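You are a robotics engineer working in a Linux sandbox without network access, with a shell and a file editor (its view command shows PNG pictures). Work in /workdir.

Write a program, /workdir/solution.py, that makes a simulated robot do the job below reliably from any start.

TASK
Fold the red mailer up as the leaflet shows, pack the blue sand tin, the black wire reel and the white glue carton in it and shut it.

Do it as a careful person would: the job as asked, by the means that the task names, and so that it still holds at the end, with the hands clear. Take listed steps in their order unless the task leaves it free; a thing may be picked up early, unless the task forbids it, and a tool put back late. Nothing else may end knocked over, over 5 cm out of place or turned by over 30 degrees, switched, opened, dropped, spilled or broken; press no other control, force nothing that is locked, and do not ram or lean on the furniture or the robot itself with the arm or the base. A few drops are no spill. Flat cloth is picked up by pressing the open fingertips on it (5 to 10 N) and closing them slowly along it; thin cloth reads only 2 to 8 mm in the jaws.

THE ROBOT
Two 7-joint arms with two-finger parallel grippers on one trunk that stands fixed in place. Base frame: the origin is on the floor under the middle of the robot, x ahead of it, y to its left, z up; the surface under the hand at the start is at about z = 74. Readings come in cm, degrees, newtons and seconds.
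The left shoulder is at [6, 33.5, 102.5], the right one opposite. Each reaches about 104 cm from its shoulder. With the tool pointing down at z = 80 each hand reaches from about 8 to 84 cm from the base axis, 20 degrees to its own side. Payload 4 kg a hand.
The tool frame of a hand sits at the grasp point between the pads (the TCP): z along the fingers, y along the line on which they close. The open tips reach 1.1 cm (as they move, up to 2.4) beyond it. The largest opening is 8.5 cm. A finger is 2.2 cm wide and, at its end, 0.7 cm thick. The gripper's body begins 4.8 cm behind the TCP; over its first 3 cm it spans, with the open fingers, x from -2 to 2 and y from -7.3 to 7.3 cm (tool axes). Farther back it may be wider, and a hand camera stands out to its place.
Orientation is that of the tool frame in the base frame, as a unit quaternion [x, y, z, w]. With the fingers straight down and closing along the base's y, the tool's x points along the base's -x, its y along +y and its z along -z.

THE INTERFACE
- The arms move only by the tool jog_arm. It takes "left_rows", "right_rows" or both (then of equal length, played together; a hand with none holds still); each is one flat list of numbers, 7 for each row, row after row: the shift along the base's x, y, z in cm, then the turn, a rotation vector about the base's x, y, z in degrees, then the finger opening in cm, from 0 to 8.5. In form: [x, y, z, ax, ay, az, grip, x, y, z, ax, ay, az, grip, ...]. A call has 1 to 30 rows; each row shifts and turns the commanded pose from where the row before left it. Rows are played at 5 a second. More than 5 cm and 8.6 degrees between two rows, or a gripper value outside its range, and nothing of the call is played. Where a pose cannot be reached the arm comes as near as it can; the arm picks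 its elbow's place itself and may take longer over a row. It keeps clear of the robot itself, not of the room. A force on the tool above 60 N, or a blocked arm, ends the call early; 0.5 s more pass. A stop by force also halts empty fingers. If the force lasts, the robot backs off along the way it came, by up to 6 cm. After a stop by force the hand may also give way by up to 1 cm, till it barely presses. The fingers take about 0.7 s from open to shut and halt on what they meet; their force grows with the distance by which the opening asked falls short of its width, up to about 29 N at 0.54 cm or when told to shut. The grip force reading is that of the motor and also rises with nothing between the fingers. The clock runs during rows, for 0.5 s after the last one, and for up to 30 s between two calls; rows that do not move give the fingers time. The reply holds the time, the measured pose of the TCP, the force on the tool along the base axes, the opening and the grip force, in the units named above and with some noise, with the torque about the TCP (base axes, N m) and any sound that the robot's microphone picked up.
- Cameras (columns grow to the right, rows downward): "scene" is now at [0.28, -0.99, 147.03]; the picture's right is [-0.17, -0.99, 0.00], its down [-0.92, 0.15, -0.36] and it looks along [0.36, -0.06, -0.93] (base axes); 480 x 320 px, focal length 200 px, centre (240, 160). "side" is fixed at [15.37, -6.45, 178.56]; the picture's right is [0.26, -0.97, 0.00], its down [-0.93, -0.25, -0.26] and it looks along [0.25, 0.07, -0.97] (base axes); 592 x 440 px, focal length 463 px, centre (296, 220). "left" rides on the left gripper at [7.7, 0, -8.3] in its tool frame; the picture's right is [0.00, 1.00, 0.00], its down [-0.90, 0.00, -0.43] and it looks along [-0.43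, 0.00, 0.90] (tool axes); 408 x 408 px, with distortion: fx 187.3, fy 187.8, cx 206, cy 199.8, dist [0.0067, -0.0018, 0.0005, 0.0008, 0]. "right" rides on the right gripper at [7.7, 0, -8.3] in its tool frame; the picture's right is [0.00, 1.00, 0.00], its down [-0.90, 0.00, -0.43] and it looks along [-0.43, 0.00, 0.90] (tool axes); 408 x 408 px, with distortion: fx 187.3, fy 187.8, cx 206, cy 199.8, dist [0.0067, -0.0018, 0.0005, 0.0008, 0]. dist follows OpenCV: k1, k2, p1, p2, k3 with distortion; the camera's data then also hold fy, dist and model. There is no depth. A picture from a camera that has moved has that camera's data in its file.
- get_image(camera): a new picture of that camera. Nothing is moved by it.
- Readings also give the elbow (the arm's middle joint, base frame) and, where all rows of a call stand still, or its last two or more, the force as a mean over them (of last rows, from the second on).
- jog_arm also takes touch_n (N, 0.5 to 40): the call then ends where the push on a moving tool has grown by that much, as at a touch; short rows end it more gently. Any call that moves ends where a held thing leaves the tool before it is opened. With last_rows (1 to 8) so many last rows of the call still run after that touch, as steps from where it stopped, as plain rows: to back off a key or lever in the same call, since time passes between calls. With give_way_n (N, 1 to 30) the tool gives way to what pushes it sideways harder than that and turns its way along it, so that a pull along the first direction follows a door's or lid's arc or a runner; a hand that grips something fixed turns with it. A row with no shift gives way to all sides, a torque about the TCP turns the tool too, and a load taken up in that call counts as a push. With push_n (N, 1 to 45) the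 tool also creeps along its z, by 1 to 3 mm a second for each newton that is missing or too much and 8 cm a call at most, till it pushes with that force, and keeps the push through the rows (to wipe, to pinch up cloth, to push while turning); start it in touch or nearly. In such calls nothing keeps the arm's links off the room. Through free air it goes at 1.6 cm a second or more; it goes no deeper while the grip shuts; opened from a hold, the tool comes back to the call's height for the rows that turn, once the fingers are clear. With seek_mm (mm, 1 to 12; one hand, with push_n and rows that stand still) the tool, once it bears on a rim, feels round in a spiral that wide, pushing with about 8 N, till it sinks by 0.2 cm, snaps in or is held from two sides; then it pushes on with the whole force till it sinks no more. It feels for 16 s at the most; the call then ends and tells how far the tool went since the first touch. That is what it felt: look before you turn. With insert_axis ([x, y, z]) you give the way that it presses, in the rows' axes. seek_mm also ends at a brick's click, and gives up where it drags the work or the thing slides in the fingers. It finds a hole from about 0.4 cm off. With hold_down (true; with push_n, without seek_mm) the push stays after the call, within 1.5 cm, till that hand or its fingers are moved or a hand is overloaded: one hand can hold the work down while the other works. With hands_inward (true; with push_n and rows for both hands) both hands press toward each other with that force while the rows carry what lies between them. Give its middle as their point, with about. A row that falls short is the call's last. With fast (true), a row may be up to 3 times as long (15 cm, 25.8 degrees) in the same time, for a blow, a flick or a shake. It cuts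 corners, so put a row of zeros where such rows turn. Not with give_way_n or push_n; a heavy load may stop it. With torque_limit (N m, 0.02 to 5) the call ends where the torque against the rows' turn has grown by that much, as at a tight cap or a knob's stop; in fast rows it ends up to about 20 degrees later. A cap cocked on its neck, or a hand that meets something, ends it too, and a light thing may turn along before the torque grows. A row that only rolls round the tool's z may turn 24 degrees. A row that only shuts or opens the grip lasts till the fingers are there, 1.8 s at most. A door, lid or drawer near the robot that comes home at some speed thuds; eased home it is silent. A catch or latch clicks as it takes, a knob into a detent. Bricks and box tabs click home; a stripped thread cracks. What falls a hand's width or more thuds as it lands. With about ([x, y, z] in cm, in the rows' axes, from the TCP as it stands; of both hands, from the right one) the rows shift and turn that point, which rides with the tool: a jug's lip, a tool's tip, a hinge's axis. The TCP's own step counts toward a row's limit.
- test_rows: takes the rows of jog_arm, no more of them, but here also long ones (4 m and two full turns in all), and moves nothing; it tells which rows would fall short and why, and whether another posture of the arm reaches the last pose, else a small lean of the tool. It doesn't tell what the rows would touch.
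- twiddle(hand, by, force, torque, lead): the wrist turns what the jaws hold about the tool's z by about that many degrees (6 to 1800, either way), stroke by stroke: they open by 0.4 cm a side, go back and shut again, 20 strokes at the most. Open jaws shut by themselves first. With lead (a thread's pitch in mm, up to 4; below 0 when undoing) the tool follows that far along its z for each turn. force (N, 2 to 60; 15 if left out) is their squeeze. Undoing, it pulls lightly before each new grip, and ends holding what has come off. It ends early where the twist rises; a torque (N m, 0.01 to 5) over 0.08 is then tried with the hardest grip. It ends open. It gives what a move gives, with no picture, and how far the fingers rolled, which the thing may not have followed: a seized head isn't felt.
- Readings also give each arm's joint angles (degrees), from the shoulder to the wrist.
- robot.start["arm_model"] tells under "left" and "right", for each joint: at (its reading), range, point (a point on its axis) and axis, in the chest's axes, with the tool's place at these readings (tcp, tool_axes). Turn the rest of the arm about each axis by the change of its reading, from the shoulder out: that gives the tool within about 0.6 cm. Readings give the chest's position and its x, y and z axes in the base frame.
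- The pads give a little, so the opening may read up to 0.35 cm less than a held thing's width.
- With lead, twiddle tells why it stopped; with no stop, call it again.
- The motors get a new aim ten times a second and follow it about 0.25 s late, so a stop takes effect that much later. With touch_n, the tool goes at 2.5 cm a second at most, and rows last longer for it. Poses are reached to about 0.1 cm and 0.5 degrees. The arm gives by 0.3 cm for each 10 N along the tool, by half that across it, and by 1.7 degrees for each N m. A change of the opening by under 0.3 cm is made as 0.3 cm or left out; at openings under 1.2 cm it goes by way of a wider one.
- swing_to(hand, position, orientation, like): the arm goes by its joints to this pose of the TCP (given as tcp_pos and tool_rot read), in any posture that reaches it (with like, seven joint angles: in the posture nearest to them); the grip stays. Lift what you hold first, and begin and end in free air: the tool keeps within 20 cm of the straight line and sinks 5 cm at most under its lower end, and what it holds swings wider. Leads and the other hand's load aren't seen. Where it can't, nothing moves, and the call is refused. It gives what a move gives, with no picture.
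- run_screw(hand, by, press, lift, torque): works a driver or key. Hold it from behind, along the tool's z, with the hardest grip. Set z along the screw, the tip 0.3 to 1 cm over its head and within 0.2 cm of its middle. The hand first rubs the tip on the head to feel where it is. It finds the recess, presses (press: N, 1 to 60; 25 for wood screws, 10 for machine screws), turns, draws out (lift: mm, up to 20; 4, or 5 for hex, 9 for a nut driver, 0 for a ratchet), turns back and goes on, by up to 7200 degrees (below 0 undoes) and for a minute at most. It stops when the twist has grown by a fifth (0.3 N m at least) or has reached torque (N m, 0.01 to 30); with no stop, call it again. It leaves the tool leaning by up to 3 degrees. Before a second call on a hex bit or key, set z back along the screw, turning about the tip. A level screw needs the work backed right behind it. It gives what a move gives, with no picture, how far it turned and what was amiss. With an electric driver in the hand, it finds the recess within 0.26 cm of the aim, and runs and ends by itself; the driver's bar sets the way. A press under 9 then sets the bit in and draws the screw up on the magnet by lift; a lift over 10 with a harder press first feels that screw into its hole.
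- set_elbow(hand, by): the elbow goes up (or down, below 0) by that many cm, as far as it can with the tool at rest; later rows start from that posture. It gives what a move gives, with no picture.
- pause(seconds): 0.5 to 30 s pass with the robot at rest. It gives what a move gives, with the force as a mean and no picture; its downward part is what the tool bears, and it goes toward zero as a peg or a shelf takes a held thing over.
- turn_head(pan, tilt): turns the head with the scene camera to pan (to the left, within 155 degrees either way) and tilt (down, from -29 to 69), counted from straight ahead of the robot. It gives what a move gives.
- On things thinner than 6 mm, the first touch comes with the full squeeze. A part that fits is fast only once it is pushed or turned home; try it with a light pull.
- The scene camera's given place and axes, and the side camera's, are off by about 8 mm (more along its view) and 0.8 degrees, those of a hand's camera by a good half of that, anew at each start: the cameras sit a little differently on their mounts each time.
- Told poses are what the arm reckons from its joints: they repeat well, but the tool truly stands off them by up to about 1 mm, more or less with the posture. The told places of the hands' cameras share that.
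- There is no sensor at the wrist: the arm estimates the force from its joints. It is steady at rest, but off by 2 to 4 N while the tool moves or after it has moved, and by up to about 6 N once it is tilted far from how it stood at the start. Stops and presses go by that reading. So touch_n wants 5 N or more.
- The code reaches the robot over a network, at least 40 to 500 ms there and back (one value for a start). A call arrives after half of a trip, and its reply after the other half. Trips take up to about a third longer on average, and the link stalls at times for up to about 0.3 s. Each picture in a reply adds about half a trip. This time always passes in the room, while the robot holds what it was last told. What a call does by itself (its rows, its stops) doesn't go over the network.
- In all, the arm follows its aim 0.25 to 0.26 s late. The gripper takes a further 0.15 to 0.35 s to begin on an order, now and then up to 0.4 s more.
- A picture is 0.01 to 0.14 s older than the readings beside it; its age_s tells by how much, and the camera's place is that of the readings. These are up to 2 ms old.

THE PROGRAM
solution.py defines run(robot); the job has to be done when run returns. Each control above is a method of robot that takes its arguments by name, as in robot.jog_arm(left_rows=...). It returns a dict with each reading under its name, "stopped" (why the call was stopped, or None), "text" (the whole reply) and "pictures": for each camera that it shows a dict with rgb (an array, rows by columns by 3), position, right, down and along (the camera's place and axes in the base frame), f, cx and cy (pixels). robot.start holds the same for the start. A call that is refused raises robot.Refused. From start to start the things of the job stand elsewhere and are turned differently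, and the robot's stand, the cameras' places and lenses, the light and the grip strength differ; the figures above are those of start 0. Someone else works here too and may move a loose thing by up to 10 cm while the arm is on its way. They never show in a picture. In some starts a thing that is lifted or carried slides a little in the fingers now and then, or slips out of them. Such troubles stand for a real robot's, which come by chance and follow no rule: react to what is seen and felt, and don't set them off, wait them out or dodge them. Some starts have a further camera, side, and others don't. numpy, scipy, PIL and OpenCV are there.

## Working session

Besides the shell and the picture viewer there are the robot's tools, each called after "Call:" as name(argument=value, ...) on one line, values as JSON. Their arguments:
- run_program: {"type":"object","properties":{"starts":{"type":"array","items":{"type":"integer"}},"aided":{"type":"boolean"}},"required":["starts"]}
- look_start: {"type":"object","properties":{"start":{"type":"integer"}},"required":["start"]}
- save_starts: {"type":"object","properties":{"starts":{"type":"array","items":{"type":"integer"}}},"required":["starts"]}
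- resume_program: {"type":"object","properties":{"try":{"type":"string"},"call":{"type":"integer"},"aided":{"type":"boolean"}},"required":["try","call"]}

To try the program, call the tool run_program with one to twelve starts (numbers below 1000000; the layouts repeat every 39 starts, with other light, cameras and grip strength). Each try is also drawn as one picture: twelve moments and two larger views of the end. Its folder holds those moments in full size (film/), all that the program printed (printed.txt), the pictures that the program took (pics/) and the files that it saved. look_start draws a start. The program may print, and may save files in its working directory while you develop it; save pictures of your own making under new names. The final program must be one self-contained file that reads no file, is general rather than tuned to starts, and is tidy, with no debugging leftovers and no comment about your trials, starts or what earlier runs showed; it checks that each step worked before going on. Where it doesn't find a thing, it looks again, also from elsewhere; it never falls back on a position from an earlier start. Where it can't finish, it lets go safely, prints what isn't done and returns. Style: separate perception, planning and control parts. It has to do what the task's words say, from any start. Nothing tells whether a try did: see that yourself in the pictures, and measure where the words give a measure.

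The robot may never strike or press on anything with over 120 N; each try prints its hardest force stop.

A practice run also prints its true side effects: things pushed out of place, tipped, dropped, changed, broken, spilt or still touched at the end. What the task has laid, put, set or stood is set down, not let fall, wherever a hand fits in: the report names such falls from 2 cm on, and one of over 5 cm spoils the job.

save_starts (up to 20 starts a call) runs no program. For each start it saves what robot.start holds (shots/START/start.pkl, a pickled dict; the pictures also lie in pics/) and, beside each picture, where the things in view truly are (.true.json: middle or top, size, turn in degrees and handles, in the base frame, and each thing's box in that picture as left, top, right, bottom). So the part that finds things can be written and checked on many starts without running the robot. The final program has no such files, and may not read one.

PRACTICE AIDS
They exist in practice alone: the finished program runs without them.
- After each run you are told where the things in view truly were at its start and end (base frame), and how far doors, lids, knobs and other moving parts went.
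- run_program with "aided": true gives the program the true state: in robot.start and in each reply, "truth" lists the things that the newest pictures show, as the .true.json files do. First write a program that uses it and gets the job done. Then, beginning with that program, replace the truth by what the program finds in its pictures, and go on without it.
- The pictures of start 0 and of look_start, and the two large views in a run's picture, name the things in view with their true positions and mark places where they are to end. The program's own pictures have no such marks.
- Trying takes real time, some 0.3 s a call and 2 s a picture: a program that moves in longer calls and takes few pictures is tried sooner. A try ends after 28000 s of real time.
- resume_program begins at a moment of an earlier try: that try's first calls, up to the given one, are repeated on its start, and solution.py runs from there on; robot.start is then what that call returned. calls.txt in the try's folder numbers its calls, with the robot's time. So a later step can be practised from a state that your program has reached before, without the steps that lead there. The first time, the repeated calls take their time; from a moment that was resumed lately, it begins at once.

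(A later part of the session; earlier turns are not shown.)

```bash
cd /workdir; cat sim.py; cat lay.py; python3 lay.py
```

```text
"""Local replica of the robot and the mailer (for path design only)."""
import numpy as np, mujoco, pickle, json, glob, cv2, copy
from scipy.spatial.transform import Rotation as Rot
from PIL import Image
exec(open('/workdir/arm.py').read().split("if __name__")[0])
T=0.28
def rect(x0,x1,y0,y1): return [(x0,y0),(x1,y0),(x1,y1),(x0,y1)]
def mir(P,sx=1,sy=1): return [(x*sx,y*sy) for x,y in P]
EAR=[(5.98,9),(11.27,9),(11.27,11.8),(9.7,14.15),(5.98,14.15)]
WING=[(11.8,8.21),(12.4,9.7),(13.7,11.3),(15.2,12.4),(16.8,13.1),(20.1,13.1),(21.75,8.21)]
TUCK=[(22.42,-7.65),(26,-7.65),(27.05,-7.2),(27.5,-6.1),(27.5,6.1),(27.05,7.2),(26,7.65),(22.42,7.65)]
PAN={'base':(None,rect(-5.65,5.65,-9.33,9.33),None,None,0),
 'front wall':('base',rect(-11.42,-5.65,-9,9),(-5.65,0),(0,1,0),18),
 'back wall':('base',rect(5.65,11.46,-9,9),(5.65,0),(0,-1,0),18),
 'lid':('back wall',rect(11.46,22.42,-8.21,8.21),(11.46,0),(0,-1,0),16.4),
 'tuck flap':('lid',TUCK,(22.42,0),(0,-1,0),15.3)}
for n,s in(('left',1),('right',-1)):
    PAN[n+' front ear']=('front wall',mir(EAR,-1,s),(-8.6,9*s),(s,0,0),5.3)
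    PAN[n+' back ear']=('back wall',mir(EAR,1,s),(8.6,9*s),(s,0,0),5.3)
    PAN[n+' lid wing']=('lid',mir(WING,1,s),(16.8,8.21*s),(s,0,0),9.9)
    PAN[n+' outer wall']=('base',mir(rect(-5.65,5.65,9.33,15.13),1,s),(0,9.33*s),(s,0,0),11.3)
    PAN[n+' wall top']=(n+' outer wall',mir(rect(-5.3,5.3,15.13,15.8),1,s),(0,15.13*s),(s,0,0),11)
    PAN[n+' inner wall']=(n+' wall top',mir([(-5.3,15.8),(5.3,15.8),(5.05,21.35),(-5.05,21.35)],1,s),(0,15.8*s),(s,0,0),10.6)
def S(v,k=.01): return ' '.join(f'{x*k:.6g}' for x in np.ravel(v))
def prism(P,a,b,axis):
    return [np.insert(np.array(p,float),axis,c) for p in P for c in (a,b)]
def truth0(s):
    D={}
    for f in glob.glob(f'/workdir/shots/{s}/pics/*.true.json'):
        for t in json.load(open(f))['things']: D[t['name']]=t
    return D
class Refused(Exception): pass
class Sim:
    Refused=Refused
    def __init__(s,no,mu=0.4,ty=0.0105,keep=0.495,lag=0.25,pose=None,seed=0):
        s.no=no; s.s0=pickle.load(open(f'/workdir/shots/{no%39}/start.pkl','rb')); D=truth0(no%39); s.keep=keep; s.lag=lag
        c=D['red mailer']['centre']; psi=D['red mailer']['yaw']+90; s.E=E=json.load(open('/workdir/edges.json'))[str(no%39)]
        if pose: c=pose[:2]; psi=pose[2]
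        meshes=[]
        def mesh(V): meshes.append(f'<mesh name="m{len(meshes)}" vertex="{S(V)}"/>'); return f'm{len(meshes)-1}'
        def body(n):
            par,P,h,ax,L=PAN[n]; P=np.array(P,float); A=abs(cv2.contourArea(P.astype(np.float32))); m=max(A*0.045e-3,1e-3)
            col=f'rgba="0.72 0.16 0.15 1" friction="{mu}" mass="{m}" solref="0.004 1" solimp="0.98 0.995 0.001" name="{n}"'
            if len(P)==4: lo,hi=P.min(0),P.max(0); lo=lo+(0.12 if 'inner' in n else 0)*np.array([1,0]); hi=hi-(0.12 if 'inner' in n else 0)*np.array([1,0]); g=f'<geom type="box" pos="{S([*(lo+hi)/2,0])}" size="{S([*(hi-lo)/2,T/2])}" {col}/>'
            else: g=f'<geom type="mesh" mesh="{mesh(prism(P,-T/2,T/2,2))}" {col}/>'
            if par: j=f'<body name="{n}"><joint name="{n}" pos="{S([*h,0])}" axis="{S(ax,1)}" armature="2e-5" damping="{2e-4*L}" frictionloss="{0.115*ty*L}" solreffriction="0.004 1" solimpfriction="0.999 0.9999 0.001" range="-100 178"/>'
            else: j=f'<body name="base" pos="{S([c[0],c[1],74+T/2])}" euler="0 0 {psi}"><freejoint/>'
            return j+g+''.join(body(k) for k,v in PAN.items() if v[0]==n)+'</body>'
        blank=body('base')
        fol=mesh(prism([(-1.95,3.7),(-1.45,3.7),(-1.25,1.2),(-1.95,1.2)],-0.8,0.8,0)); fol2=mesh(prism([(-2.35,1.3),(-1.15,1.35),(0.5,0.35),(0.4,-0.45),(-2.2,0.1)],-1.35,1.35,0))
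        link=mesh(prism([(-.45,.4),(.45,-.4),(4.1,4.1),(3.3,4.75)],-1.95,1.95,0)); coup=mesh(prism([(4.9,-.97),(5.5,-.9),(5.6,3.6),(3.9,4.0),(1.7,-.6)],-1.35,1.35,0))
        def hand(h,bit):
            dark=f'rgba="0.05 0.05 0.05 1" contype="{bit}" conaffinity="{7-bit}" mass="0.001" friction="0.7" priority="1" solref="0.004 1" solimp="0.95 0.99 0.001"'
            f=''
            for k in(0,1):
                f+=f'''<body pos="0 0 -0.1384" euler="0 0 {180*k}"><body pos="0 0.0132 0.0609" gravcomp="1"><joint name="{h}a{k}" axis="1 0 0" armature="0.003" damping="0.15" range="-1 47"/>
                <geom name="{h} link{k}" type="mesh" mesh="{link}" {dark}/>
                <body pos="0 0.055 0.0375" gravcomp="1"><joint name="{h}b{k}" pos="0 -0.018 0.0065" axis="1 0 0" armature="0.003"/>
                <geom name="{h} pad{k}" type="box" pos="0 -0.0225 0.03227" size="0.011 0.003 0.01875" {dark.replace('0.05 0.05 0.05','0.2 0.2 0.2')}/>
                <geom name="{h} prong{k}" type="mesh" mesh="{fol}" {dark}/><geom name="{h} knuckle{k}" type="mesh" mesh="{fol2}" {dark}/>
                <geom name="{h} coupler{k}" type="box" pos="0 0.004 -0.018" euler="12 0 0" size="0.0135 0.005 0.02" {dark}/></body></body></body>'''
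            return f'''<body name="{h}" gravcomp="1"><inertial pos="0 0 0" mass="3" diaginertia=".02 .02 .02"/>
            {''.join(f'<joint name="{h}{i}" type="slide" axis="{S(np.eye(3)[i],1)}" stiffness="1500" damping="160"/>' for i in range(3))}<joint name="{h}r" type="ball" stiffness="34" damping="3"/>
            <body gravcomp="1"><geom name="{h} palm" type="cylinder" pos="0 0 -0.105" size="0.0375 0.041" {dark}/><geom name="{h} driver" type="box" pos="0 0 -0.076" size="0.0135 0.062 0.012" {dark}/>
            <geom name="{h} camera" type="box" pos="0.081 0 -0.100" euler="0 -25 0" size="0.021 0.021 0.013" {dark}/><geom name="{h} mount" type="box" pos="0.05 0 -0.135" size="0.04 0.02 0.01" {dark}/>
            <geom name="{h} wrist" type="capsule" fromto="0 0 -0.19 0 0 -0.31" size="0.047" {dark.replace('0.05 0.05 0.05','0.85 0.85 0.85')}/></body>{f}</body>'''
        b=D.get('refill goods board')
        if b is None:
            tt=[D.get(k) for k in('blue sand tin','black wire reel','white glue carton')]; t=next((x for x in tt if x),None); b={'centre':[c[0],-25],'yaw':t['yaw'] if t else 90}
        ya=np.radians(b['yaw']); u=np.array([-np.sin(ya),np.cos(ya)]); bc=np.array(b['centre'][:2])
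        goods=f'<body name="refill goods board" pos="{S([*bc,74.5])}" euler="0 0 {b["yaw"]}"><freejoint/><geom name="board" type="box" size=".05 .11 .005" mass=".15" rgba=".7 .55 .35 1"/></body>'
        for n,o,g,hh in(('blue sand tin',-7.3,'type="cylinder" size=".025 .0155" mass=".1" rgba=".1 .2 .6 1"',1.55),('black wire reel',.3,'type="cylinder" size=".024 .013" mass=".06" rgba=".08 .08 .08 1"',1.3),('white glue carton',7.4,'type="box" size=".033 .016 .013" mass=".04" rgba=".9 .9 .88 1"',1.3)):
            goods+=f'<body name="{n}" pos="{S([*(bc+o*u),75+hh])}" euler="0 0 {b["yaw"]}"><freejoint/><geom name="{n}" {g} friction=".6" solref=".004 1"/></body>'
        eq=''.join(f'<joint joint1="{h}a0" joint2="{h}a1" solref=".004 1" solimp=".99 .999 .001"/>'+''.join(f'<joint joint1="{h}b{k}" joint2="{h}a{k}" polycoef="0 -1 0 0 0" solref=".004 1" solimp=".99 .999 .001"/>' for k in(0,1)) for h in('left','right'))
        eq+=''.join(f'<connect name="{n}" body1="{n} inner wall" body2="base" anchor="{S([0,21.35*y,0])}" active="false" solref=".004 1" solimp=".98 .995 .001"/>' for n,y in(('left',1),('right',-1)))
        hs=hand('left',2)+hand('right',4)
        xml=f'''<mujoco><option timestep="0.002" integrator="implicitfast" cone="elliptic" impratio="10"/><asset>{''.join(meshes)}</asset>
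        <worldbody><geom name="table" type="box" pos="{S([E+40,20,72])}" size=".4 .7 .02" friction="{mu}" solref=".004 1" solimp=".98 .995 .001" rgba=".25 .42 .33 1"/><geom name="floor" type="plane" size="3 3 1" rgba=".6 .52 .42 1"/>
        <geom name="leaflet" type="box" pos="{S([E+55.5,12,87])}" euler="0 36 0" size=".002 .21 .16" rgba=".9 .9 .9 1"/>{blank}{goods}{hs}</worldbody><equality>{eq}</equality></mujoco>'''
        s.m=m=mujoco.MjModel.from_xml_string(xml); s.d=d=mujoco.MjData(m)
        for n,y in(('left',1),('right',-1)): m.equality(n).data[3:6]=[0,0.0866*y,0.0025]
        s.names=[n for n in PAN if n!='base']; s.J=np.array([m.joint(n).id for n in s.names]); s.Q=m.jnt_qposadr[s.J]
        s.ty=np.array([PAN[n][4]*ty for n in s.names]); s.rest=np.zeros(len(s.J)); s.D=np.zeros(len(s.J))
        s.H=('left','right'); s.cmd={}; s.g={}; s.ga={}; s.q={}; s.arm={}; s.gq={}
        for h in s.H:
            s.cmd[h]=(np.array(s.s0[h+'_tcp_pos']),Rot.from_quat(s.s0[h+'_tool_rot'])); s.g[h]=s.ga[h]=8.5; s.gq[h]=[]; s.q[h]=np.array(s.s0[h+'_joint angles']); s.arm[h]=ArmModel(s.s0,h)
            s.aim(h,*s.cmd[h],True)
        s.adr={h:(m.joint(h+'0').qposadr[0],m.joint(h+'a0').qposadr[0],m.joint(h+'a0').dofadr[0],m.joint(h+'a1').dofadr[0]) for h in s.H}
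        s.touch={}; s.film=[]; s.calls=0; s.fg={h:0 for h in s.H}; s.warn=set(); s.fmax=0; s.click=False; s.every=None; s.view=None
        mujoco.mj_forward(m,d); s.run(0.1); s.start=s.reply(); s.start['arm_model']=s.s0['arm_model']; s.start['pictures']=s.s0['pictures']
    def aim(s,h,p,R,jump=False):
        a=s.m.joint(h+'0').qposadr[0]; v=np.r_[p/100,R.as_quat(scalar_first=True)]; s.m.qpos_spring[a:a+7]=v
        if jump: s.d.qpos[a:a+7]=v
    def width(s,h):
        a=s.d.qpos[s.adr[h][1]]; return 2*(1.32+3.7*np.cos(a)-4.4*np.sin(a)-0.75)
    def pose(s,h):
        a=s.adr[h][0]; return s.d.qpos[a:a+3]*100,Rot.from_quat(s.d.qpos[a+3:a+7],scalar_first=True)
    def force(s,h):
        a=s.adr[h][0]; v=s.m.joint(h+'0').dofadr[0]; return s.d.qfrc_constraint[v:v+3].copy()
    def tick(s):
        m,d=s.m,s.d; th=np.degrees(d.qpos[s.Q]); s.D=np.maximum(s.D,abs(th)); sb=np.maximum(13,8+s.keep*s.D)
        s.rest=np.clip(s.rest,th-sb,th+sb); s.rest+=(np.clip(s.rest,th-0.85*sb,th+0.85*sb)-s.rest)*0.01/3.5*(s.D>17); m.qpos_spring[s.Q]=np.radians(s.rest); m.jnt_stiffness[s.J]=s.ty/np.radians(sb)
        for h in s.H:
            while s.gq[h] and s.gq[h][0][0]<=d.time: s.ga[h]=s.gq[h].pop(0)[1]
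            f=np.clip((s.width(h)-(s.ga[h] if s.ga[h]>0.01 else -1))*54,-29,29); s.fg[h]=f
            v=d.qvel[s.adr[h][2]]; d.qfrc_applied[list(s.adr[h][2:])]=f*0.052-np.clip(v-np.clip(v,-1.1,1.1),-.5,.5)*1.0
        mujoco.mj_step(m,d,5)
        for n,y in(('left',1),('right',-1)):
            e=m.equality(n).id
            if not d.eq_active[e]:
                b=d.body(n+' inner wall'); B=d.body('base'); p=B.xmat.reshape(3,3).T@(b.xpos+b.xmat.reshape(3,3)@[0,.2135*y,0]-B.xpos)*100
                if abs(p[1]*y-8.66)<0.2 and p[2]<0.45: d.eq_active[e]=1; s.click=True
        if s.every and d.time>=s.every[0]: s.every[0]+=s.every[1]; s.snap()
    def note(s):
        for c in s.d.contact:
            a,b=s.m.geom(c.geom1).name,s.m.geom(c.geom2).name
            ha,hb=(x.split()[-1].rstrip('01') in('pad','prong','knuckle','link','coupler','palm','driver','camera','mount','wrist') for x in(a,b))
            if hb and not ha: a,b,ha,hb=b,a,hb,ha
            if ha and not(a.split()[-1][:3]=='pad' and not hb): s.touch[a.rstrip('01')+'~'+b]=1
            elif not ha and ('leaflet' in(a,b) or('board' in(a,b) and (a in PAN or b in PAN))): s.touch[a+'~'+b]=1
    def run(s,t):
        for _ in range(int(round(t/0.01))): s.tick()
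    def ik(s,h,p,R):
        A=s.arm[h]; q,e,el=A.solve(s.q[h],p,R,n=12); j=(q-s.q[h]+180)%360-180; q=s.q[h]+j; s.q[h]=q
        if e>0.3: s.warn.add(f'{h} unreachable')
        for i in np.where((q<A.lim[:,0]+5)|(q>A.lim[:,1]-5))[0]: s.warn.add(f'{h} joint{i+1} limit')
        if abs(j).max()>25: s.warn.add(f'{h} joint jump')
        if h=='right' and el[1]<-42: s.warn.add(f'right elbow {el[1]//2*2:.0f}')
        if el[2]<90: s.warn.add(h+' elbow low')
        return el
    def jog_arm(s,left_rows=None,right_rows=None,touch_n=None,**kw):
        rows={h:np.reshape(r,(-1,7)) for h,r in(('left',left_rows),('right',right_rows)) if r is not None}; n=len(next(iter(rows.values()))); stop=None
        for r in rows.values():
            if n>30 or np.linalg.norm(r[:,:3],axis=1).max()>5.001 or np.linalg.norm(r[:,3:6],axis=1).max()>8.6 or r[:,6].min()<0 or r[:,6].max()>8.5: raise Refused('rows')
        s.run(0.15); F0={h:s.force(h) for h in rows}
        for i in range(n):
            N=20 if not touch_n else max(20,int(max(np.linalg.norm(r[i,:3]) for r in rows.values())/2.5*100))
            if all(not r[i,:6].any() for r in rows.values()): N=max(N,*[int(abs(r[i,6]-s.g[h])/8.5*70+s.lag*100) if r[i,6]!=s.g[h] else 0 for h,r in rows.items()])
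            for h,r in rows.items():
                if r[i,6]!=s.g[h]: s.gq[h].append((s.d.time+s.lag,r[i,6])); s.g[h]=r[i,6]
            for k in range(1,N+1):
                if k%2==0:
                    for h,r in rows.items(): s.aim(h,s.cmd[h][0]+r[i,:3]*k/N,Rot.from_rotvec(r[i,3:6]*k/N,degrees=True)*s.cmd[h][1])
                s.tick()
                if k%5==0:
                    for h,r in rows.items():
                        F=s.force(h); s.fmax=max(s.fmax,np.linalg.norm(F)); u=r[i,:3]/(np.linalg.norm(r[i,:3])+1e-9)
                        if np.linalg.norm(F)>60: stop=f'{h}: the force on the tool passed its limit'
                        if touch_n and -(F-F0[h])@u>touch_n: stop=f'{h}: the push grew by as much as was asked'
                    if stop: break
            s.note()
            if stop:
                s.run(0.1)
                for h in rows: s.cmd[h]=(s.pose(h)[0].copy(),s.pose(h)[1]); s.aim(h,*s.cmd[h])
                break
            for h,r in rows.items(): s.cmd[h]=(s.cmd[h][0]+r[i,:3],Rot.from_rotvec(r[i,3:6],degrees=True)*s.cmd[h][1]); s.ik(h,*s.cmd[h])
        s.run(0.5); return s.reply(stop)
    def pause(s,seconds): s.run(min(seconds,6)); return s.reply()
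    def preset(s,A,latched=()):
        for i,n in enumerate(s.names):
            for k,(a,D) in A.items():
                if n==k or n.endswith(' '+k): s.d.qpos[s.Q[i]]=np.radians(a); s.rest[i]=a if len(str(k)) else a; s.D[i]=D
        for n in latched: s.d.eq_active[s.m.equality(n).id]=1
        mujoco.mj_forward(s.m,s.d)
    def set_elbow(s,hand,by):
        q,e,el=s.arm[hand].solve(s.q[hand],*s.cmd[hand],np.array([0,0,1.]),100); s.q[hand]=q; s.run(.3); return s.reply()
    def turn_head(s,pan,tilt): return s.reply()
    def swing_to(s,hand,position,orientation,like=None):
        p=np.array(position); R=Rot.from_quat(orientation); s.q[hand]=s.arm[hand].solve(like,p,R)[0]; s.cmd[hand]=(p,R); s.aim(hand,p,R,True); s.run(.3); return s.reply()
    def truth(s):
        out=[]; d=s.d
        for n in('base','blue sand tin','black wire reel','white glue carton','refill goods board'):
            b=d.body(n); M=b.xmat.reshape(3,3); out.append(dict(name='red mailer' if n=='base' else n,centre=list(np.round(b.xpos*100,1)),yaw=round(np.degrees(np.arctan2(M[1,0],M[0,0])))-(90 if n=='base' else 0),tilt=round(np.degrees(np.arccos(min(1,M[2,2]))))))
        return out+[dict(name='red mailer '+n,now=round(float(np.degrees(d.qpos[a])),1)) for n,a in zip(s.names,s.Q)]
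    def reply(s,stop=None):
        s.calls+=1; txt=[]
        if s.touch: txt.append('touch: '+', '.join(s.touch))
        if s.warn: txt.append('WARN: '+', '.join(s.warn))
        if s.click: txt.append('sound: a click')
        r=dict(t=s.d.time,stopped=stop,text='\n'.join(txt or['t:']),truth=s.truth(),pictures={}); s.touch={}; s.warn=set(); s.click=False
        for k in('chest position','chest axes','head pan, tilt'): r[k]=s.s0[k]
        for h in s.H:
            p,R=s.pose(h); F=list(s.force(h)); r.update({h+'_tcp_pos':list(p),h+'_tool_rot':list(R.as_quat()),h+'_contact_force':F,h+'_mean force':F,h+'_gripper_width':max(0,s.width(h)),h+'_gripper_force':max(0,s.fg[h]),h+'_joint angles':list(s.q[h]),h+'_elbow':list(s.arm[h].fk(s.q[h])[2][3])})
        return r
    def render(s,c,W,H,skip=()):
        u,v=np.meshgrid(np.arange(W)+.5,np.arange(H)+.5); V=np.array(c['along'])+((u-c['cx'])/c['f'])[...,None]*c['right']+((v-c['cy'])/c['f'])[...,None]*c['down']
        V=V.reshape(-1,3); V/=np.linalg.norm(V,axis=1)[:,None]; n=len(V); gid=np.zeros(n,np.int32); dist=np.zeros(n); N=np.zeros(3*n)
        for g in skip: s.m.geom(g).group=5
        mujoco.mj_multiRay(s.m,s.d,np.array(c['position'])/100,V.ravel(),np.array([1,1,1,1,1,0],np.uint8),1,-1,gid,dist,N,n,10.0)
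        for g in skip: s.m.geom(g).group=0
        N=N.reshape(-1,3); col=s.m.geom_rgba[gid,:3]; sh=0.62+0.25*N@[-.35,.3,.89]+0.2*abs((N*V).sum(1))
        im=np.where(gid[:,None]<0,.7,col*sh[:,None]).reshape(H,W,3); return (np.clip(im,0,1)*255).astype(np.uint8),gid.reshape(H,W)
    def get_image(s,camera):
        r=s.reply()
        if camera in s.H:
            p,R=s.pose(camera); c=dict(position=list(p+R.apply([7.7,0,-8.3])),right=R.apply([0,1,0]),down=R.apply([-.902,0,-.432]),along=R.apply([-.432,0,.902]),f=187.5,cx=204,cy=204); W=H=408
        else: c={k:v for k,v in s.s0['pictures'][camera].items() if k!='rgb'}; H,W=s.s0['pictures'][camera]['rgb'].shape[:2]
        c['rgb']=s.render(c,W,H,[camera+' camera',camera+' mount'] if camera in s.H else ())[0]; r['pictures']={camera:c}; return r
    def snap(s,az=None,el=None,dist=None,W=360,H=280):
        az0,el0,d0=s.view or(200,25,40); az=az0 if az is None else az; el=el0 if el is None else el; dist=dist or d0
        B=s.d.body('base'); M=B.xmat.reshape(3,3); az=np.radians(az)+np.arctan2(M[1,0],M[0,0]); el=np.radians(el); al=-np.array([np.cos(az)*np.cos(el),np.sin(az)*np.cos(el),np.sin(el)])
        r=np.cross(al,[0,0,1]); r/=np.linalg.norm(r); c=dict(position=B.xpos*100+[0,0,6]-al*dist*2,along=al,right=r,down=np.cross(al,r),f=W*2,cx=W/2,cy=H/2)
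        im,g=s.render(c,W,H,['leaflet']); im=(255*(im/255)**.7).astype(np.uint8); e=(g!=np.roll(g,1,0))|(g!=np.roll(g,1,1)); im[e]//=2
        im=np.ascontiguousarray(im); cv2.putText(im,f'{s.d.time:.1f}',(3,14),0,.45,(255,255,0)); s.film.append(im)
    def save_film(s,out='/workdir/v/a.png',cols=4,last=12):
        F=s.film[-last:]
        if not F: return
        F=F+[F[0]*0]*(-len(F)%cols); Image.fromarray(np.vstack([np.hstack(F[i:i+cols]) for i in range(0,len(F),cols)])).save(out)
if __name__=='__main__':
    import sys,time
    t=time.time(); sim=Sim(int(sys.argv[1])); G={'__name__':'sol'}; exec(open('/workdir/solution.py').read(),G)
    if 'PRESET' in G: sim=Sim(int(sys.argv[1]),**G.get('SIMKW',{})); sim.preset(*G['PRESET']); sim.run(.5); sim.start=dict(sim.start,**{k:v for k,v in sim.reply().items() if k=='truth'})
    if len(sys.argv)>2: a=[float(x) for x in sys.argv[2].split(',')]; sim.every=[a[0],a[1]]; sim.view=a[2:] or None
    try: G['run'](sim)
    finally: sim.save_film(); print('real',round(time.time()-t),'sim',round(sim.d.time),'fmax',round(sim.fmax))
import json,numpy as np,pickle
from sim import truth0
E=json.load(open('edges.json'))
for s in range(39):
    D=truth0(s); m=D['red mailer']; b=D.get('refill goods board'); l=D.get('mailer leaflet')
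    st=pickle.load(open(f'shots/{s}/start.pkl','rb'))
    o=f"{s:2d} E={E[str(s)]:.0f} box({m['centre'][0]:.0f},{m['centre'][1]:.0f},{m['yaw']+90:.0f})"
    if b:
        a=np.radians(b['yaw']); ym=b['centre'][1]+5*abs(np.sin(a))+11*abs(np.cos(a)); o+=f" board({b['centre'][0]:.0f},{b['centre'][1]:.0f},{b['yaw']:.0f}) ymax={ym:.0f}"
    if l: o+=f" leaf({l['centre'][0]:.0f},{l['centre'][1]:.0f},{l.get('yaw')})"
    print(o,'side' if 'side' in st['pictures'] else '',np.round(st['chest position']).astype(int))
 0 E=20 box(34,18,22) board(34,-25,176) ymax=-14 leaf(76,20,-92.0) side [  0   0 102]
 1 E=38 box(50,18,18) board(54,-22,-174) ymax=-10 side [  0   0 102]
 2 E=50 box(63,14,4) side [  0   0 102]
 3 E=29 box(43,3,-8) board(44,-28,-63) ymax=-19 side [  0   0 102]
 4 E=30 box(42,12,-33) board(43,-25,-144) ymax=-13 side [  0   0 102]
 5 E=49 box(60,14,13) board(66,-23,93) ymax=-18 side [  0   0 102]
 6 E=42 box(52,14,-9) board(63,-25,170) ymax=-13 side [  0   0 102]
 7 E=39 box(50,17,-15) side [  0   0 102]
 8 E=20 box(30,5,0) leaf(76,11,-90.0) side [  0   0 102]
 9 E=26 box(36,6,-11) leaf(81,8,-89.0) side [  0   0 102]
10 E=24 box(39,12,20) board(38,-17,64) ymax=-8 side [  0   0 102]
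11 E=20 box(34,13,18) board(39,-17,-88) ymax=-12 leaf(75,13,-91.0) side [  0   0 102]
12 E=29 box(45,14,17) board(41,-22,152) ymax=-10 side [  0   0 102]
13 E=19 box(32,16,-2) board(33,-20,178) ymax=-9 leaf(76,13,-91.0) side [  0   0 102]
14 E=28 box(44,16,4) board(42,-21,173) ymax=-10 side [  0   0 102]
15 E=40 box(53,12,20) board(49,-23,-174) ymax=-11 side [  0   0 102]
16 E=24 box(40,1,23) side [  0   0 102]
17 E=38 box(52,8,-30) side [  0   0 102]
18 E=29 box(43,19,-5) board(45,-26,100) ymax=-19 side [  0   0 102]
19 E=24 box(39,13,-35) board(43,-26,140) ymax=-15 side [  0   0 102]
20 E=26 box(40,8,-5) board(44,-32,-14) ymax=-20 side [  0   0 102]
21 E=29 box(45,12,19) board(44,-20,98) ymax=-13 side [  0   0 102]
22 E=20 box(33,15,6) board(37,-15,-67) ymax=-6 leaf(75,10,-90.0) side [  0   0 102]
23 E=29 box(45,16,11) side [  0   0 102]
24 E=40 box(53,14,-24) board(49,-22,-178) ymax=-11 side [  0   0 102]
25 E=30 box(45,18,20) board(40,-24,-158) ymax=-12 side [  0   0 102]
26 E=19 box(35,17,5) board(34,-16,94) ymax=-11 leaf(75,14,-90.0) side [  0   0 102]
27 E=28 box(44,11,-34) board(53,-22,-179) ymax=-11 side [  0   0 102]
28 E=50 box(62,15,-14) board(64,-22,144) ymax=-11 side [  0   0 102]
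29 E=19 box(34,10,-16) leaf(76,11,-87.0) side [  0   0 102]
30 E=28 box(40,4,5) board(48,-25,-96) ymax=-19 side [  0   0 102]
31 E=20 box(33,9,-4) board(35,-20,78) ymax=-13 leaf(76,14,-91.0) side [  0   0 102]
32 E=40 box(49,17,-8) board(63,-22,-13) ymax=-10 side [  0   0 102]
33 E=24 box(36,19,-22) board(41,-21,176) ymax=-10 leaf(80,14,-90.0) side [  0   0 102]
34 E=51 box(63,10,-26) board(67,-25,8) ymax=-14 side [  0   0 102]
35 E=19 box(32,10,-33) board(37,-20,77) ymax=-12 side [  0   0 102]
36 E=25 box(35,-1,20) board(44,-30,88) ymax=-25 side [  0   0 102]
37 E=20 box(34,11,29) board(35,-19,-93) ymax=-14 side [  0   0 102]
38 E=40 box(55,11,6) board(54,-24,-40) ymax=-13 side [  0   0 102]
```

View /workdir/start0/pics/000_side.png

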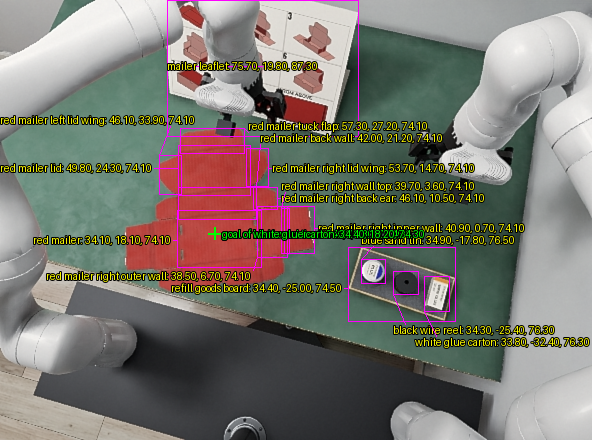

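Call:
run_program(starts=[38], aided=true)

```text
start 38: the program ran to its end; ended at 289 s after 96 calls; force stops 0; side effects: none; picture: runs/019_start38/film.png
truly, at the start (base frame, cm): red mailer middle [54.8, 10.7, 74.1], turned -84.0 degrees; blue sand tin middle [48.9, -29.7, 76.5], turned -40.0 degrees; red mailer inside top [55.2, 10.7, 74.3], turned -84.0 degrees; black wire reel middle [53.8, -23.9, 76.3], turned -40.0 degrees; white glue carton middle [58.4, -18.5, 76.3], turned -40.0 degrees; refill goods board middle [53.5, -24.2, 74.5], turned -40.0 degrees; red mailer left outer wall middle [53.5, 22.8, 74.1], turned to -0.0 degrees (shut 90.0, open 0.0); red mailer left front ear middle [45.3, 21.2, 74.1], turned to -0.0 degrees (shut 90.0, open 0.0); red mailer left wall top middle [53.2, 26.0, 74.1], turned to 0.0 degrees (shut 90.0, open 0.0); red mailer left inner wall middle [52.9, 29.2, 74.1], turned to 0.0 degrees (shut 90.0, open 0.0); red mailer front wall middle [46.4, 9.7, 74.1], turned to 0.0 degrees (shut 90.0, open 0.0); red mailer left back ear middle [62.0, 23.0, 74.1], turned to 0.0 degrees (shut 90.0, open 0.0); red mailer back wall middle [63.4, 11.6, 74.1], turned to -0.0 degrees (shut 90.0, open 0.0); red mailer left lid wing middle [70.7, 22.7, 74.1], turned to 0.0 degrees (shut 90.0, open 0.0); red mailer right front ear middle [47.7, -1.7, 74.1], turned to -0.0 degrees (shut 90.0, open 0.0); red mailer right outer wall middle [56.1, -1.5, 74.1], turned to -0.0 degrees (shut 90.0, open 0.0)
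truly, at the end (base frame, cm): red mailer middle [57.2, 10.2, 74.2], turned -81.0 degrees; blue sand tin middle [49.1, -28.5, 76.5], turned -40.0 degrees; red mailer inside top [57.6, 10.3, 74.3], turned -81.0 degrees; black wire reel middle [54.0, -22.9, 76.3], turned -40.0 degrees; white glue carton middle [58.5, -16.3, 76.3], turned -40.0 degrees; red mailer right inner wall middle [59.1, -1.5, 80.0], turned to 92.7 degrees (shut 90.0, open 0.0); red mailer right wall top middle [59.4, -3.6, 78.1], turned to 12.2 degrees (shut 90.0, open 0.0); red mailer right outer wall middle [59.0, -1.2, 76.0], turned to 39.3 degrees (shut 90.0, open 0.0); red mailer left inner wall middle [54.3, 28.7, 74.2], turned to 0.0 degrees (shut 90.0, open 0.0); red mailer left wall top middle [54.8, 25.5, 74.2], turned to -0.0 degrees (shut 90.0, open 0.0); red mailer right front ear middle [50.7, -2.4, 74.2], turned to 0.0 degrees (shut 90.0, open 0.0); red mailer left outer wall middle [55.3, 22.3, 74.2], turned to 0.1 degrees (shut 90.0, open 0.0); red mailer left front ear middle [47.1, 20.3, 74.2], turned to 1.2 degrees (shut 90.0, open 0.0); refill goods board middle [53.7, -23.1, 74.5], turned -40.0 degrees; red mailer right back ear middle [67.3, 0.2, 74.2], turned to 0.3 degrees (shut 90.0, open 0.0); red mailer left back ear middle [63.7, 22.9, 74.2], turned to 1.2 degrees (shut 90.0, open 0.0)
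truly, parts that move: red mailer left outer wall turns from 90 (shut) to 0 (open) degrees: -0 at the start, -0 to 0.9 on the way, 0.1 at the end; red mailer left front ear turns from 90 (shut) to 0 (open) degrees: -0 at the start, -0 to 1.3 on the way, 1.2 at the end; red mailer left wall top turns from 90 (shut) to 0 (open) degrees: 0 at the start, 0 to 0 on the way, -0 at the end; red mailer left inner wall turns from 90 (shut) to 0 (open) degrees: 0 at the start, 0 to 0 on the way, 0 at the end; red mailer front wall turns from 90 (shut) to 0 (open) degrees: 0 at the start, 0 to 0.3 on the way, 0.3 at the end; red mailer left back ear turns from 90 (shut) to 0 (open) degrees: 0 at the start, 0 to 1.3 on the way, 1.2 at the end; red mailer back wall turns from 90 (shut) to 0 (open) degrees: -0 at the start, -0 to 0.1 on the way, 0 at the end; red mailer left lid wing turns from 90 (shut) to 0 (open) degrees: 0 at the start, 0 to 0 on the way, 0 at the end
-3,27)  
back t=113  box(0.0,-0.2,0.0,0.0) 
ear t=132 L(2.9,6.3,1.5)F(-2,1,2)  
  rel t=136   
ear t=149 L(-2.7,6.4,1.4)F(-2,1,0)  
  rel t=152   
ear t=178 R(2.8,-6.4,1.4)F(0,1,0)  
  rel t=181   
ear t=194 R(-2.8,-6.5,1.3)F(0,2,-1) box(0.0,0.0,-1.0,0.0) 
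  rel t=199  box(0.0,0.0,-1.0,0.0) 
in t=206 L(1.7,3.2,0.7)F(-8,4,25) R(0.5,-22.0,0.0)F(-2,-17,7)  
lift t=208 L(1.7,3.2,0.8)F(-8,4,24) R(0.5,-19.0,4.7)F(-1,-6,5)  riw=52 rwt=11
rel t=209   riw=22
outer t=212 L(1.8,3.2,0.8)F(-7,4,25) R(0.1,-11.4,10.7)F(1,-1,0) box(0.1,0.2,0.0,0.0) riw=46 row=56 rwt=11
open t=214 L(1.8,3.2,0.8)F(-7,4,24) R(0.0,-11.2,9.4)F(0,-1,2) box(0.1,0.2,0.0,0.0) riw=45 row=73 rwt=9
over t=216 R(-0.1,-7.1,5.8)F(-1,0,4) box(0.1,0.2,0.0,0.0) riw=80 row=94 rwt=12
STOP stopped in row 17 (right hand): the held thing left the tool; the commanded pose is now the measured one
narrow t=220 R(-1.1,-8.4,5.1)F(0,1,2) box(0.1,0.2,0.0,0.0) riw=112 row=90 rwt=8
down t=224 R(-0.9,-8.6,3.3)F(1,-1,3) box(0.2,0.2,0.0,0.0) riw=154 row=89 rwt=7
pinch t=226 R(-1.0,-9.0,3.2)F(-1,0,2) box(0.2,0.2,0.0,0.0) riw=154 row=89 rwt=24
STOP stopped in row 7 (right hand): the held thing left the tool; the commanded pose is now the measured one
stroke t=228 R(-1.0,-9.0,2.2)F(0,-2,0) box(0.2,0.2,0.0,1.0) riw=154 row=88 rwt=25
shut t=230 R(-0.7,-8.9,1.7)F(0,0,8) box(0.3,0.3,0.0,0.0) riw=154 row=90 rwt=26
open t=234 L(1.8,3.2,0.9)F(-4,-1,0) R(-0.7,-8.9,1.7)F(0,1,1) box(0.3,0.3,0.0,0.0) riw=149 row=79 rwt=18
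side t=237  box(0.4,0.3,0.0,0.0) riw=93 row=50 rwt=12
in t=252 L(1.0,20.6,1.4)F(0,0,0) R(0.6,-2.4,0.8)F(-7,-4,21)  riw=127 row=40 rwt=15
lift t=254 L(1.0,18.6,6.1)F(-2,0,1) R(0.6,-2.4,0.8)F(-7,-3,21)  riw=127 row=40 rwt=15
rel t=255   riw=127 row=40 rwt=15
outer t=258 L(0.4,11.2,12.1)F(-3,0,0) R(0.6,-2.3,0.8)F(-7,-3,20)  riw=127 row=40 rwt=15
open t=260 L(0.5,11.1,11.0)F(-4,1,1) R(0.6,-2.3,0.8)F(-7,-3,21)  riw=127 row=40 rwt=15
over t=262 L(0.5,7.1,7.4)F(-4,-2,2)  riw=127 row=40 rwt=15
narrow t=266 L(-0.5,8.5,6.6)F(-3,-2,-1)  riw=127 row=40 rwt=15
down t=270 L(-0.6,8.6,4.5)F(-1,0,1)  riw=127 row=40 rwt=15
pinch t=272 L(-0.6,8.9,4.6)F(-1,-2,0)  riw=127 row=40 rwt=15
stroke t=274 L(-0.6,9.0,2.5)F(0,-4,2)  riw=127 row=40 rwt=15
shut t=276 L(-0.6,9.0,2.6)F(0,-4,2)  riw=127 row=40 rwt=15
open t=281 L(-0.6,8.9,2.6)F(1,-4,1) R(0.7,-2.3,0.8)F(-6,-3,20)  riw=127 row=40 rwt=15
elbow left (22,34,141) (0,23,-17,115,-157,-25,128) 283 left hand out of reach, approached as far as the arm can: row 1
side t=285   riw=127 row=40 rwt=15
```

```bash
cd /workdir; head -40 runs/019_start38/printed.txt; ls runs/019_start38 runs/019_start38/*/
```

```text
swing left (-11,22,-41,91,15,72,-39) 0.0 (21,36,142) -> (-10,22,-40,91,14,72,-38) 10 
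swing right (19,43,-18,50,12,88,-26) 0.0 (33,-24,133) -> (20,43,-15,50,10,88,-26) 16 
touch t=21 L(-13.6,-2.5,0.0)F(1,0,1) R(1.2,-2.1,0.5)F(-7,-5,25)  
in t=23 L(-11.4,-2.4,0.0)F(-11,1,2) R(1.7,-2.2,0.5)F(6,0,23) box(1.1,0.0,0.0,0.0) 
lift t=25 L(-9.5,-2.5,4.2)F(1,1,0) R(1.7,-2.2,0.5)F(6,-1,23) box(1.1,0.0,0.0,0.0) 
rel t=27  box(1.1,0.0,0.0,0.0) 
press t=38 L(-1.9,5.0,0.4)F(0,0,3) R(0.6,-2.1,0.5)F(-6,-4,27)  
front t=42   
grip t=47 L(-5.5,3.0,2.3)F(0,-1,3) R(2.0,-4.1,11.9)F(0,0,-1)  
carried t=49 L(-5.5,3.0,2.3)F(1,-1,2) R(5.4,-7.0,11.9)F(0,0,-1) box(3.0,-3.2,6.0,0.0) 
hold t=51 L(-5.5,3.0,2.3)F(2,-1,1) R(10.0,-4.4,0.4)F(-4,-3,15) box(3.1,-3.1,6.0,0.0) 
up t=57 L(2.5,3.1,12.8)F(0,0,3) R(10.0,-4.4,0.4)F(-4,-2,15) box(3.1,-3.1,6.0,0.0) 
elbow right (40,-28,127) (9,54,-8,76,-38,48,12) 61 right hand out of reach, approached as far as the arm can: row 1
down t=65 L(-5.5,3.0,2.3)F(0,0,0) R(8.0,-24.0,13.9)F(2,0,-1) box(3.0,-3.2,6.0,0.0) 
free t=68 L(-5.5,5.1,13.1)F(0,-1,1) R(8.1,-24.0,13.9)F(2,0,-1) box(3.0,-3.2,6.0,0.0) 
elbow left (27,49,135) (-36,40,-21,96,-30,50,121) 74 left hand out of reach, approached as far as the arm can: row 1
ready t=76 L(17.6,17.1,1.9)F(-2,1,2) R(-1.6,-6.4,0.8)F(-6,-5,26)  
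115 t=84 L(2.9,10.4,12.8)F(-2,1,1) R(-1.5,-6.4,0.8)F(-6,-5,26)  
rel t=87 L(14.2,11.6,8.6)F(-1,-1,2) R(-1.5,-6.4,0.8)F(-5,-4,26)  
slid t=96 L(2.7,3.9,2.5)F(-1,-1,0)  
press t=104 L(2.0,4.0,0.6)F(-2,-1,3) R(-1.0,-13.8,0.4)F(-5,-3,27)  
back t=113  box(0.0,-0.2,0.0,0.0) 
ear t=132 L(2.9,6.3,1.5)F(-2,1,2)  
  rel t=136   
ear t=149 L(-2.7,6.4,1.4)F(-2,1,0)  
  rel t=152   
ear t=178 R(2.8,-6.4,1.4)F(0,1,0)  
  rel t=181   
ear t=194 R(-2.8,-6.5,1.3)F(0,2,-1) box(0.0,0.0,-1.0,0.0) 
  rel t=199  box(0.0,0.0,-1.0,0.0) 
in t=206 L(1.7,3.2,0.7)F(-8,4,25) R(0.5,-22.0,0.0)F(-2,-17,7)  
lift t=208 L(1.7,3.2,0.8)F(-8,4,24) R(0.5,-19.0,4.7)F(-1,-6,5)  riw=52 rwt=11
rel t=209   riw=22
outer t=212 L(1.8,3.2,0.8)F(-7,4,25) R(0.1,-11.4,10.7)F(1,-1,0) box(0.1,0.2,0.0,0.0) riw=46 row=56 rwt=11
open t=214 L(1.8,3.2,0.8)F(-7,4,24) R(0.0,-11.2,9.4)F(0,-1,2) box(0.1,0.2,0.0,0.0) riw=45 row=73 rwt=9
over t=216 R(-0.1,-7.1,5.8)F(-1,0,4) box(0.1,0.2,0.0,0.0) riw=80 row=94 rwt=12
STOP stopped in row 17 (right hand): the held thing left the tool; the commanded pose is now the measured one
narrow t=220 R(-1.1,-8.4,5.1)F(0,1,2) box(0.1,0.2,0.0,0.0) riw=112 row=90 rwt=8
down t=224 R(-0.9,-8.6,3.3)F(1,-1,3) box(0.2,0.2,0.0,0.0) riw=154 row=89 rwt=7
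pinch t=226 R(-1.0,-9.0,3.2)F(-1,0,2) box(0.2,0.2,0.0,0.0) riw=154 row=89 rwt=24
runs/019_start38:
calls.txt
film
film.png
pics
printed.txt
solution.py

runs/019_start38/film/:
00_0s.png
01_23s.png
02_45s.png
03_63s.png
04_84s.png
05_104s.png
06_116s.png
07_143s.png
08_172s.png
09_206s.png
10_245s.png
11_289s.png

runs/019_start38/pics/:
000_left.json
000_left.png
000_right.json
000_right.png
000_scene.json
000_scene.png
000_side.json
000_side.png
```

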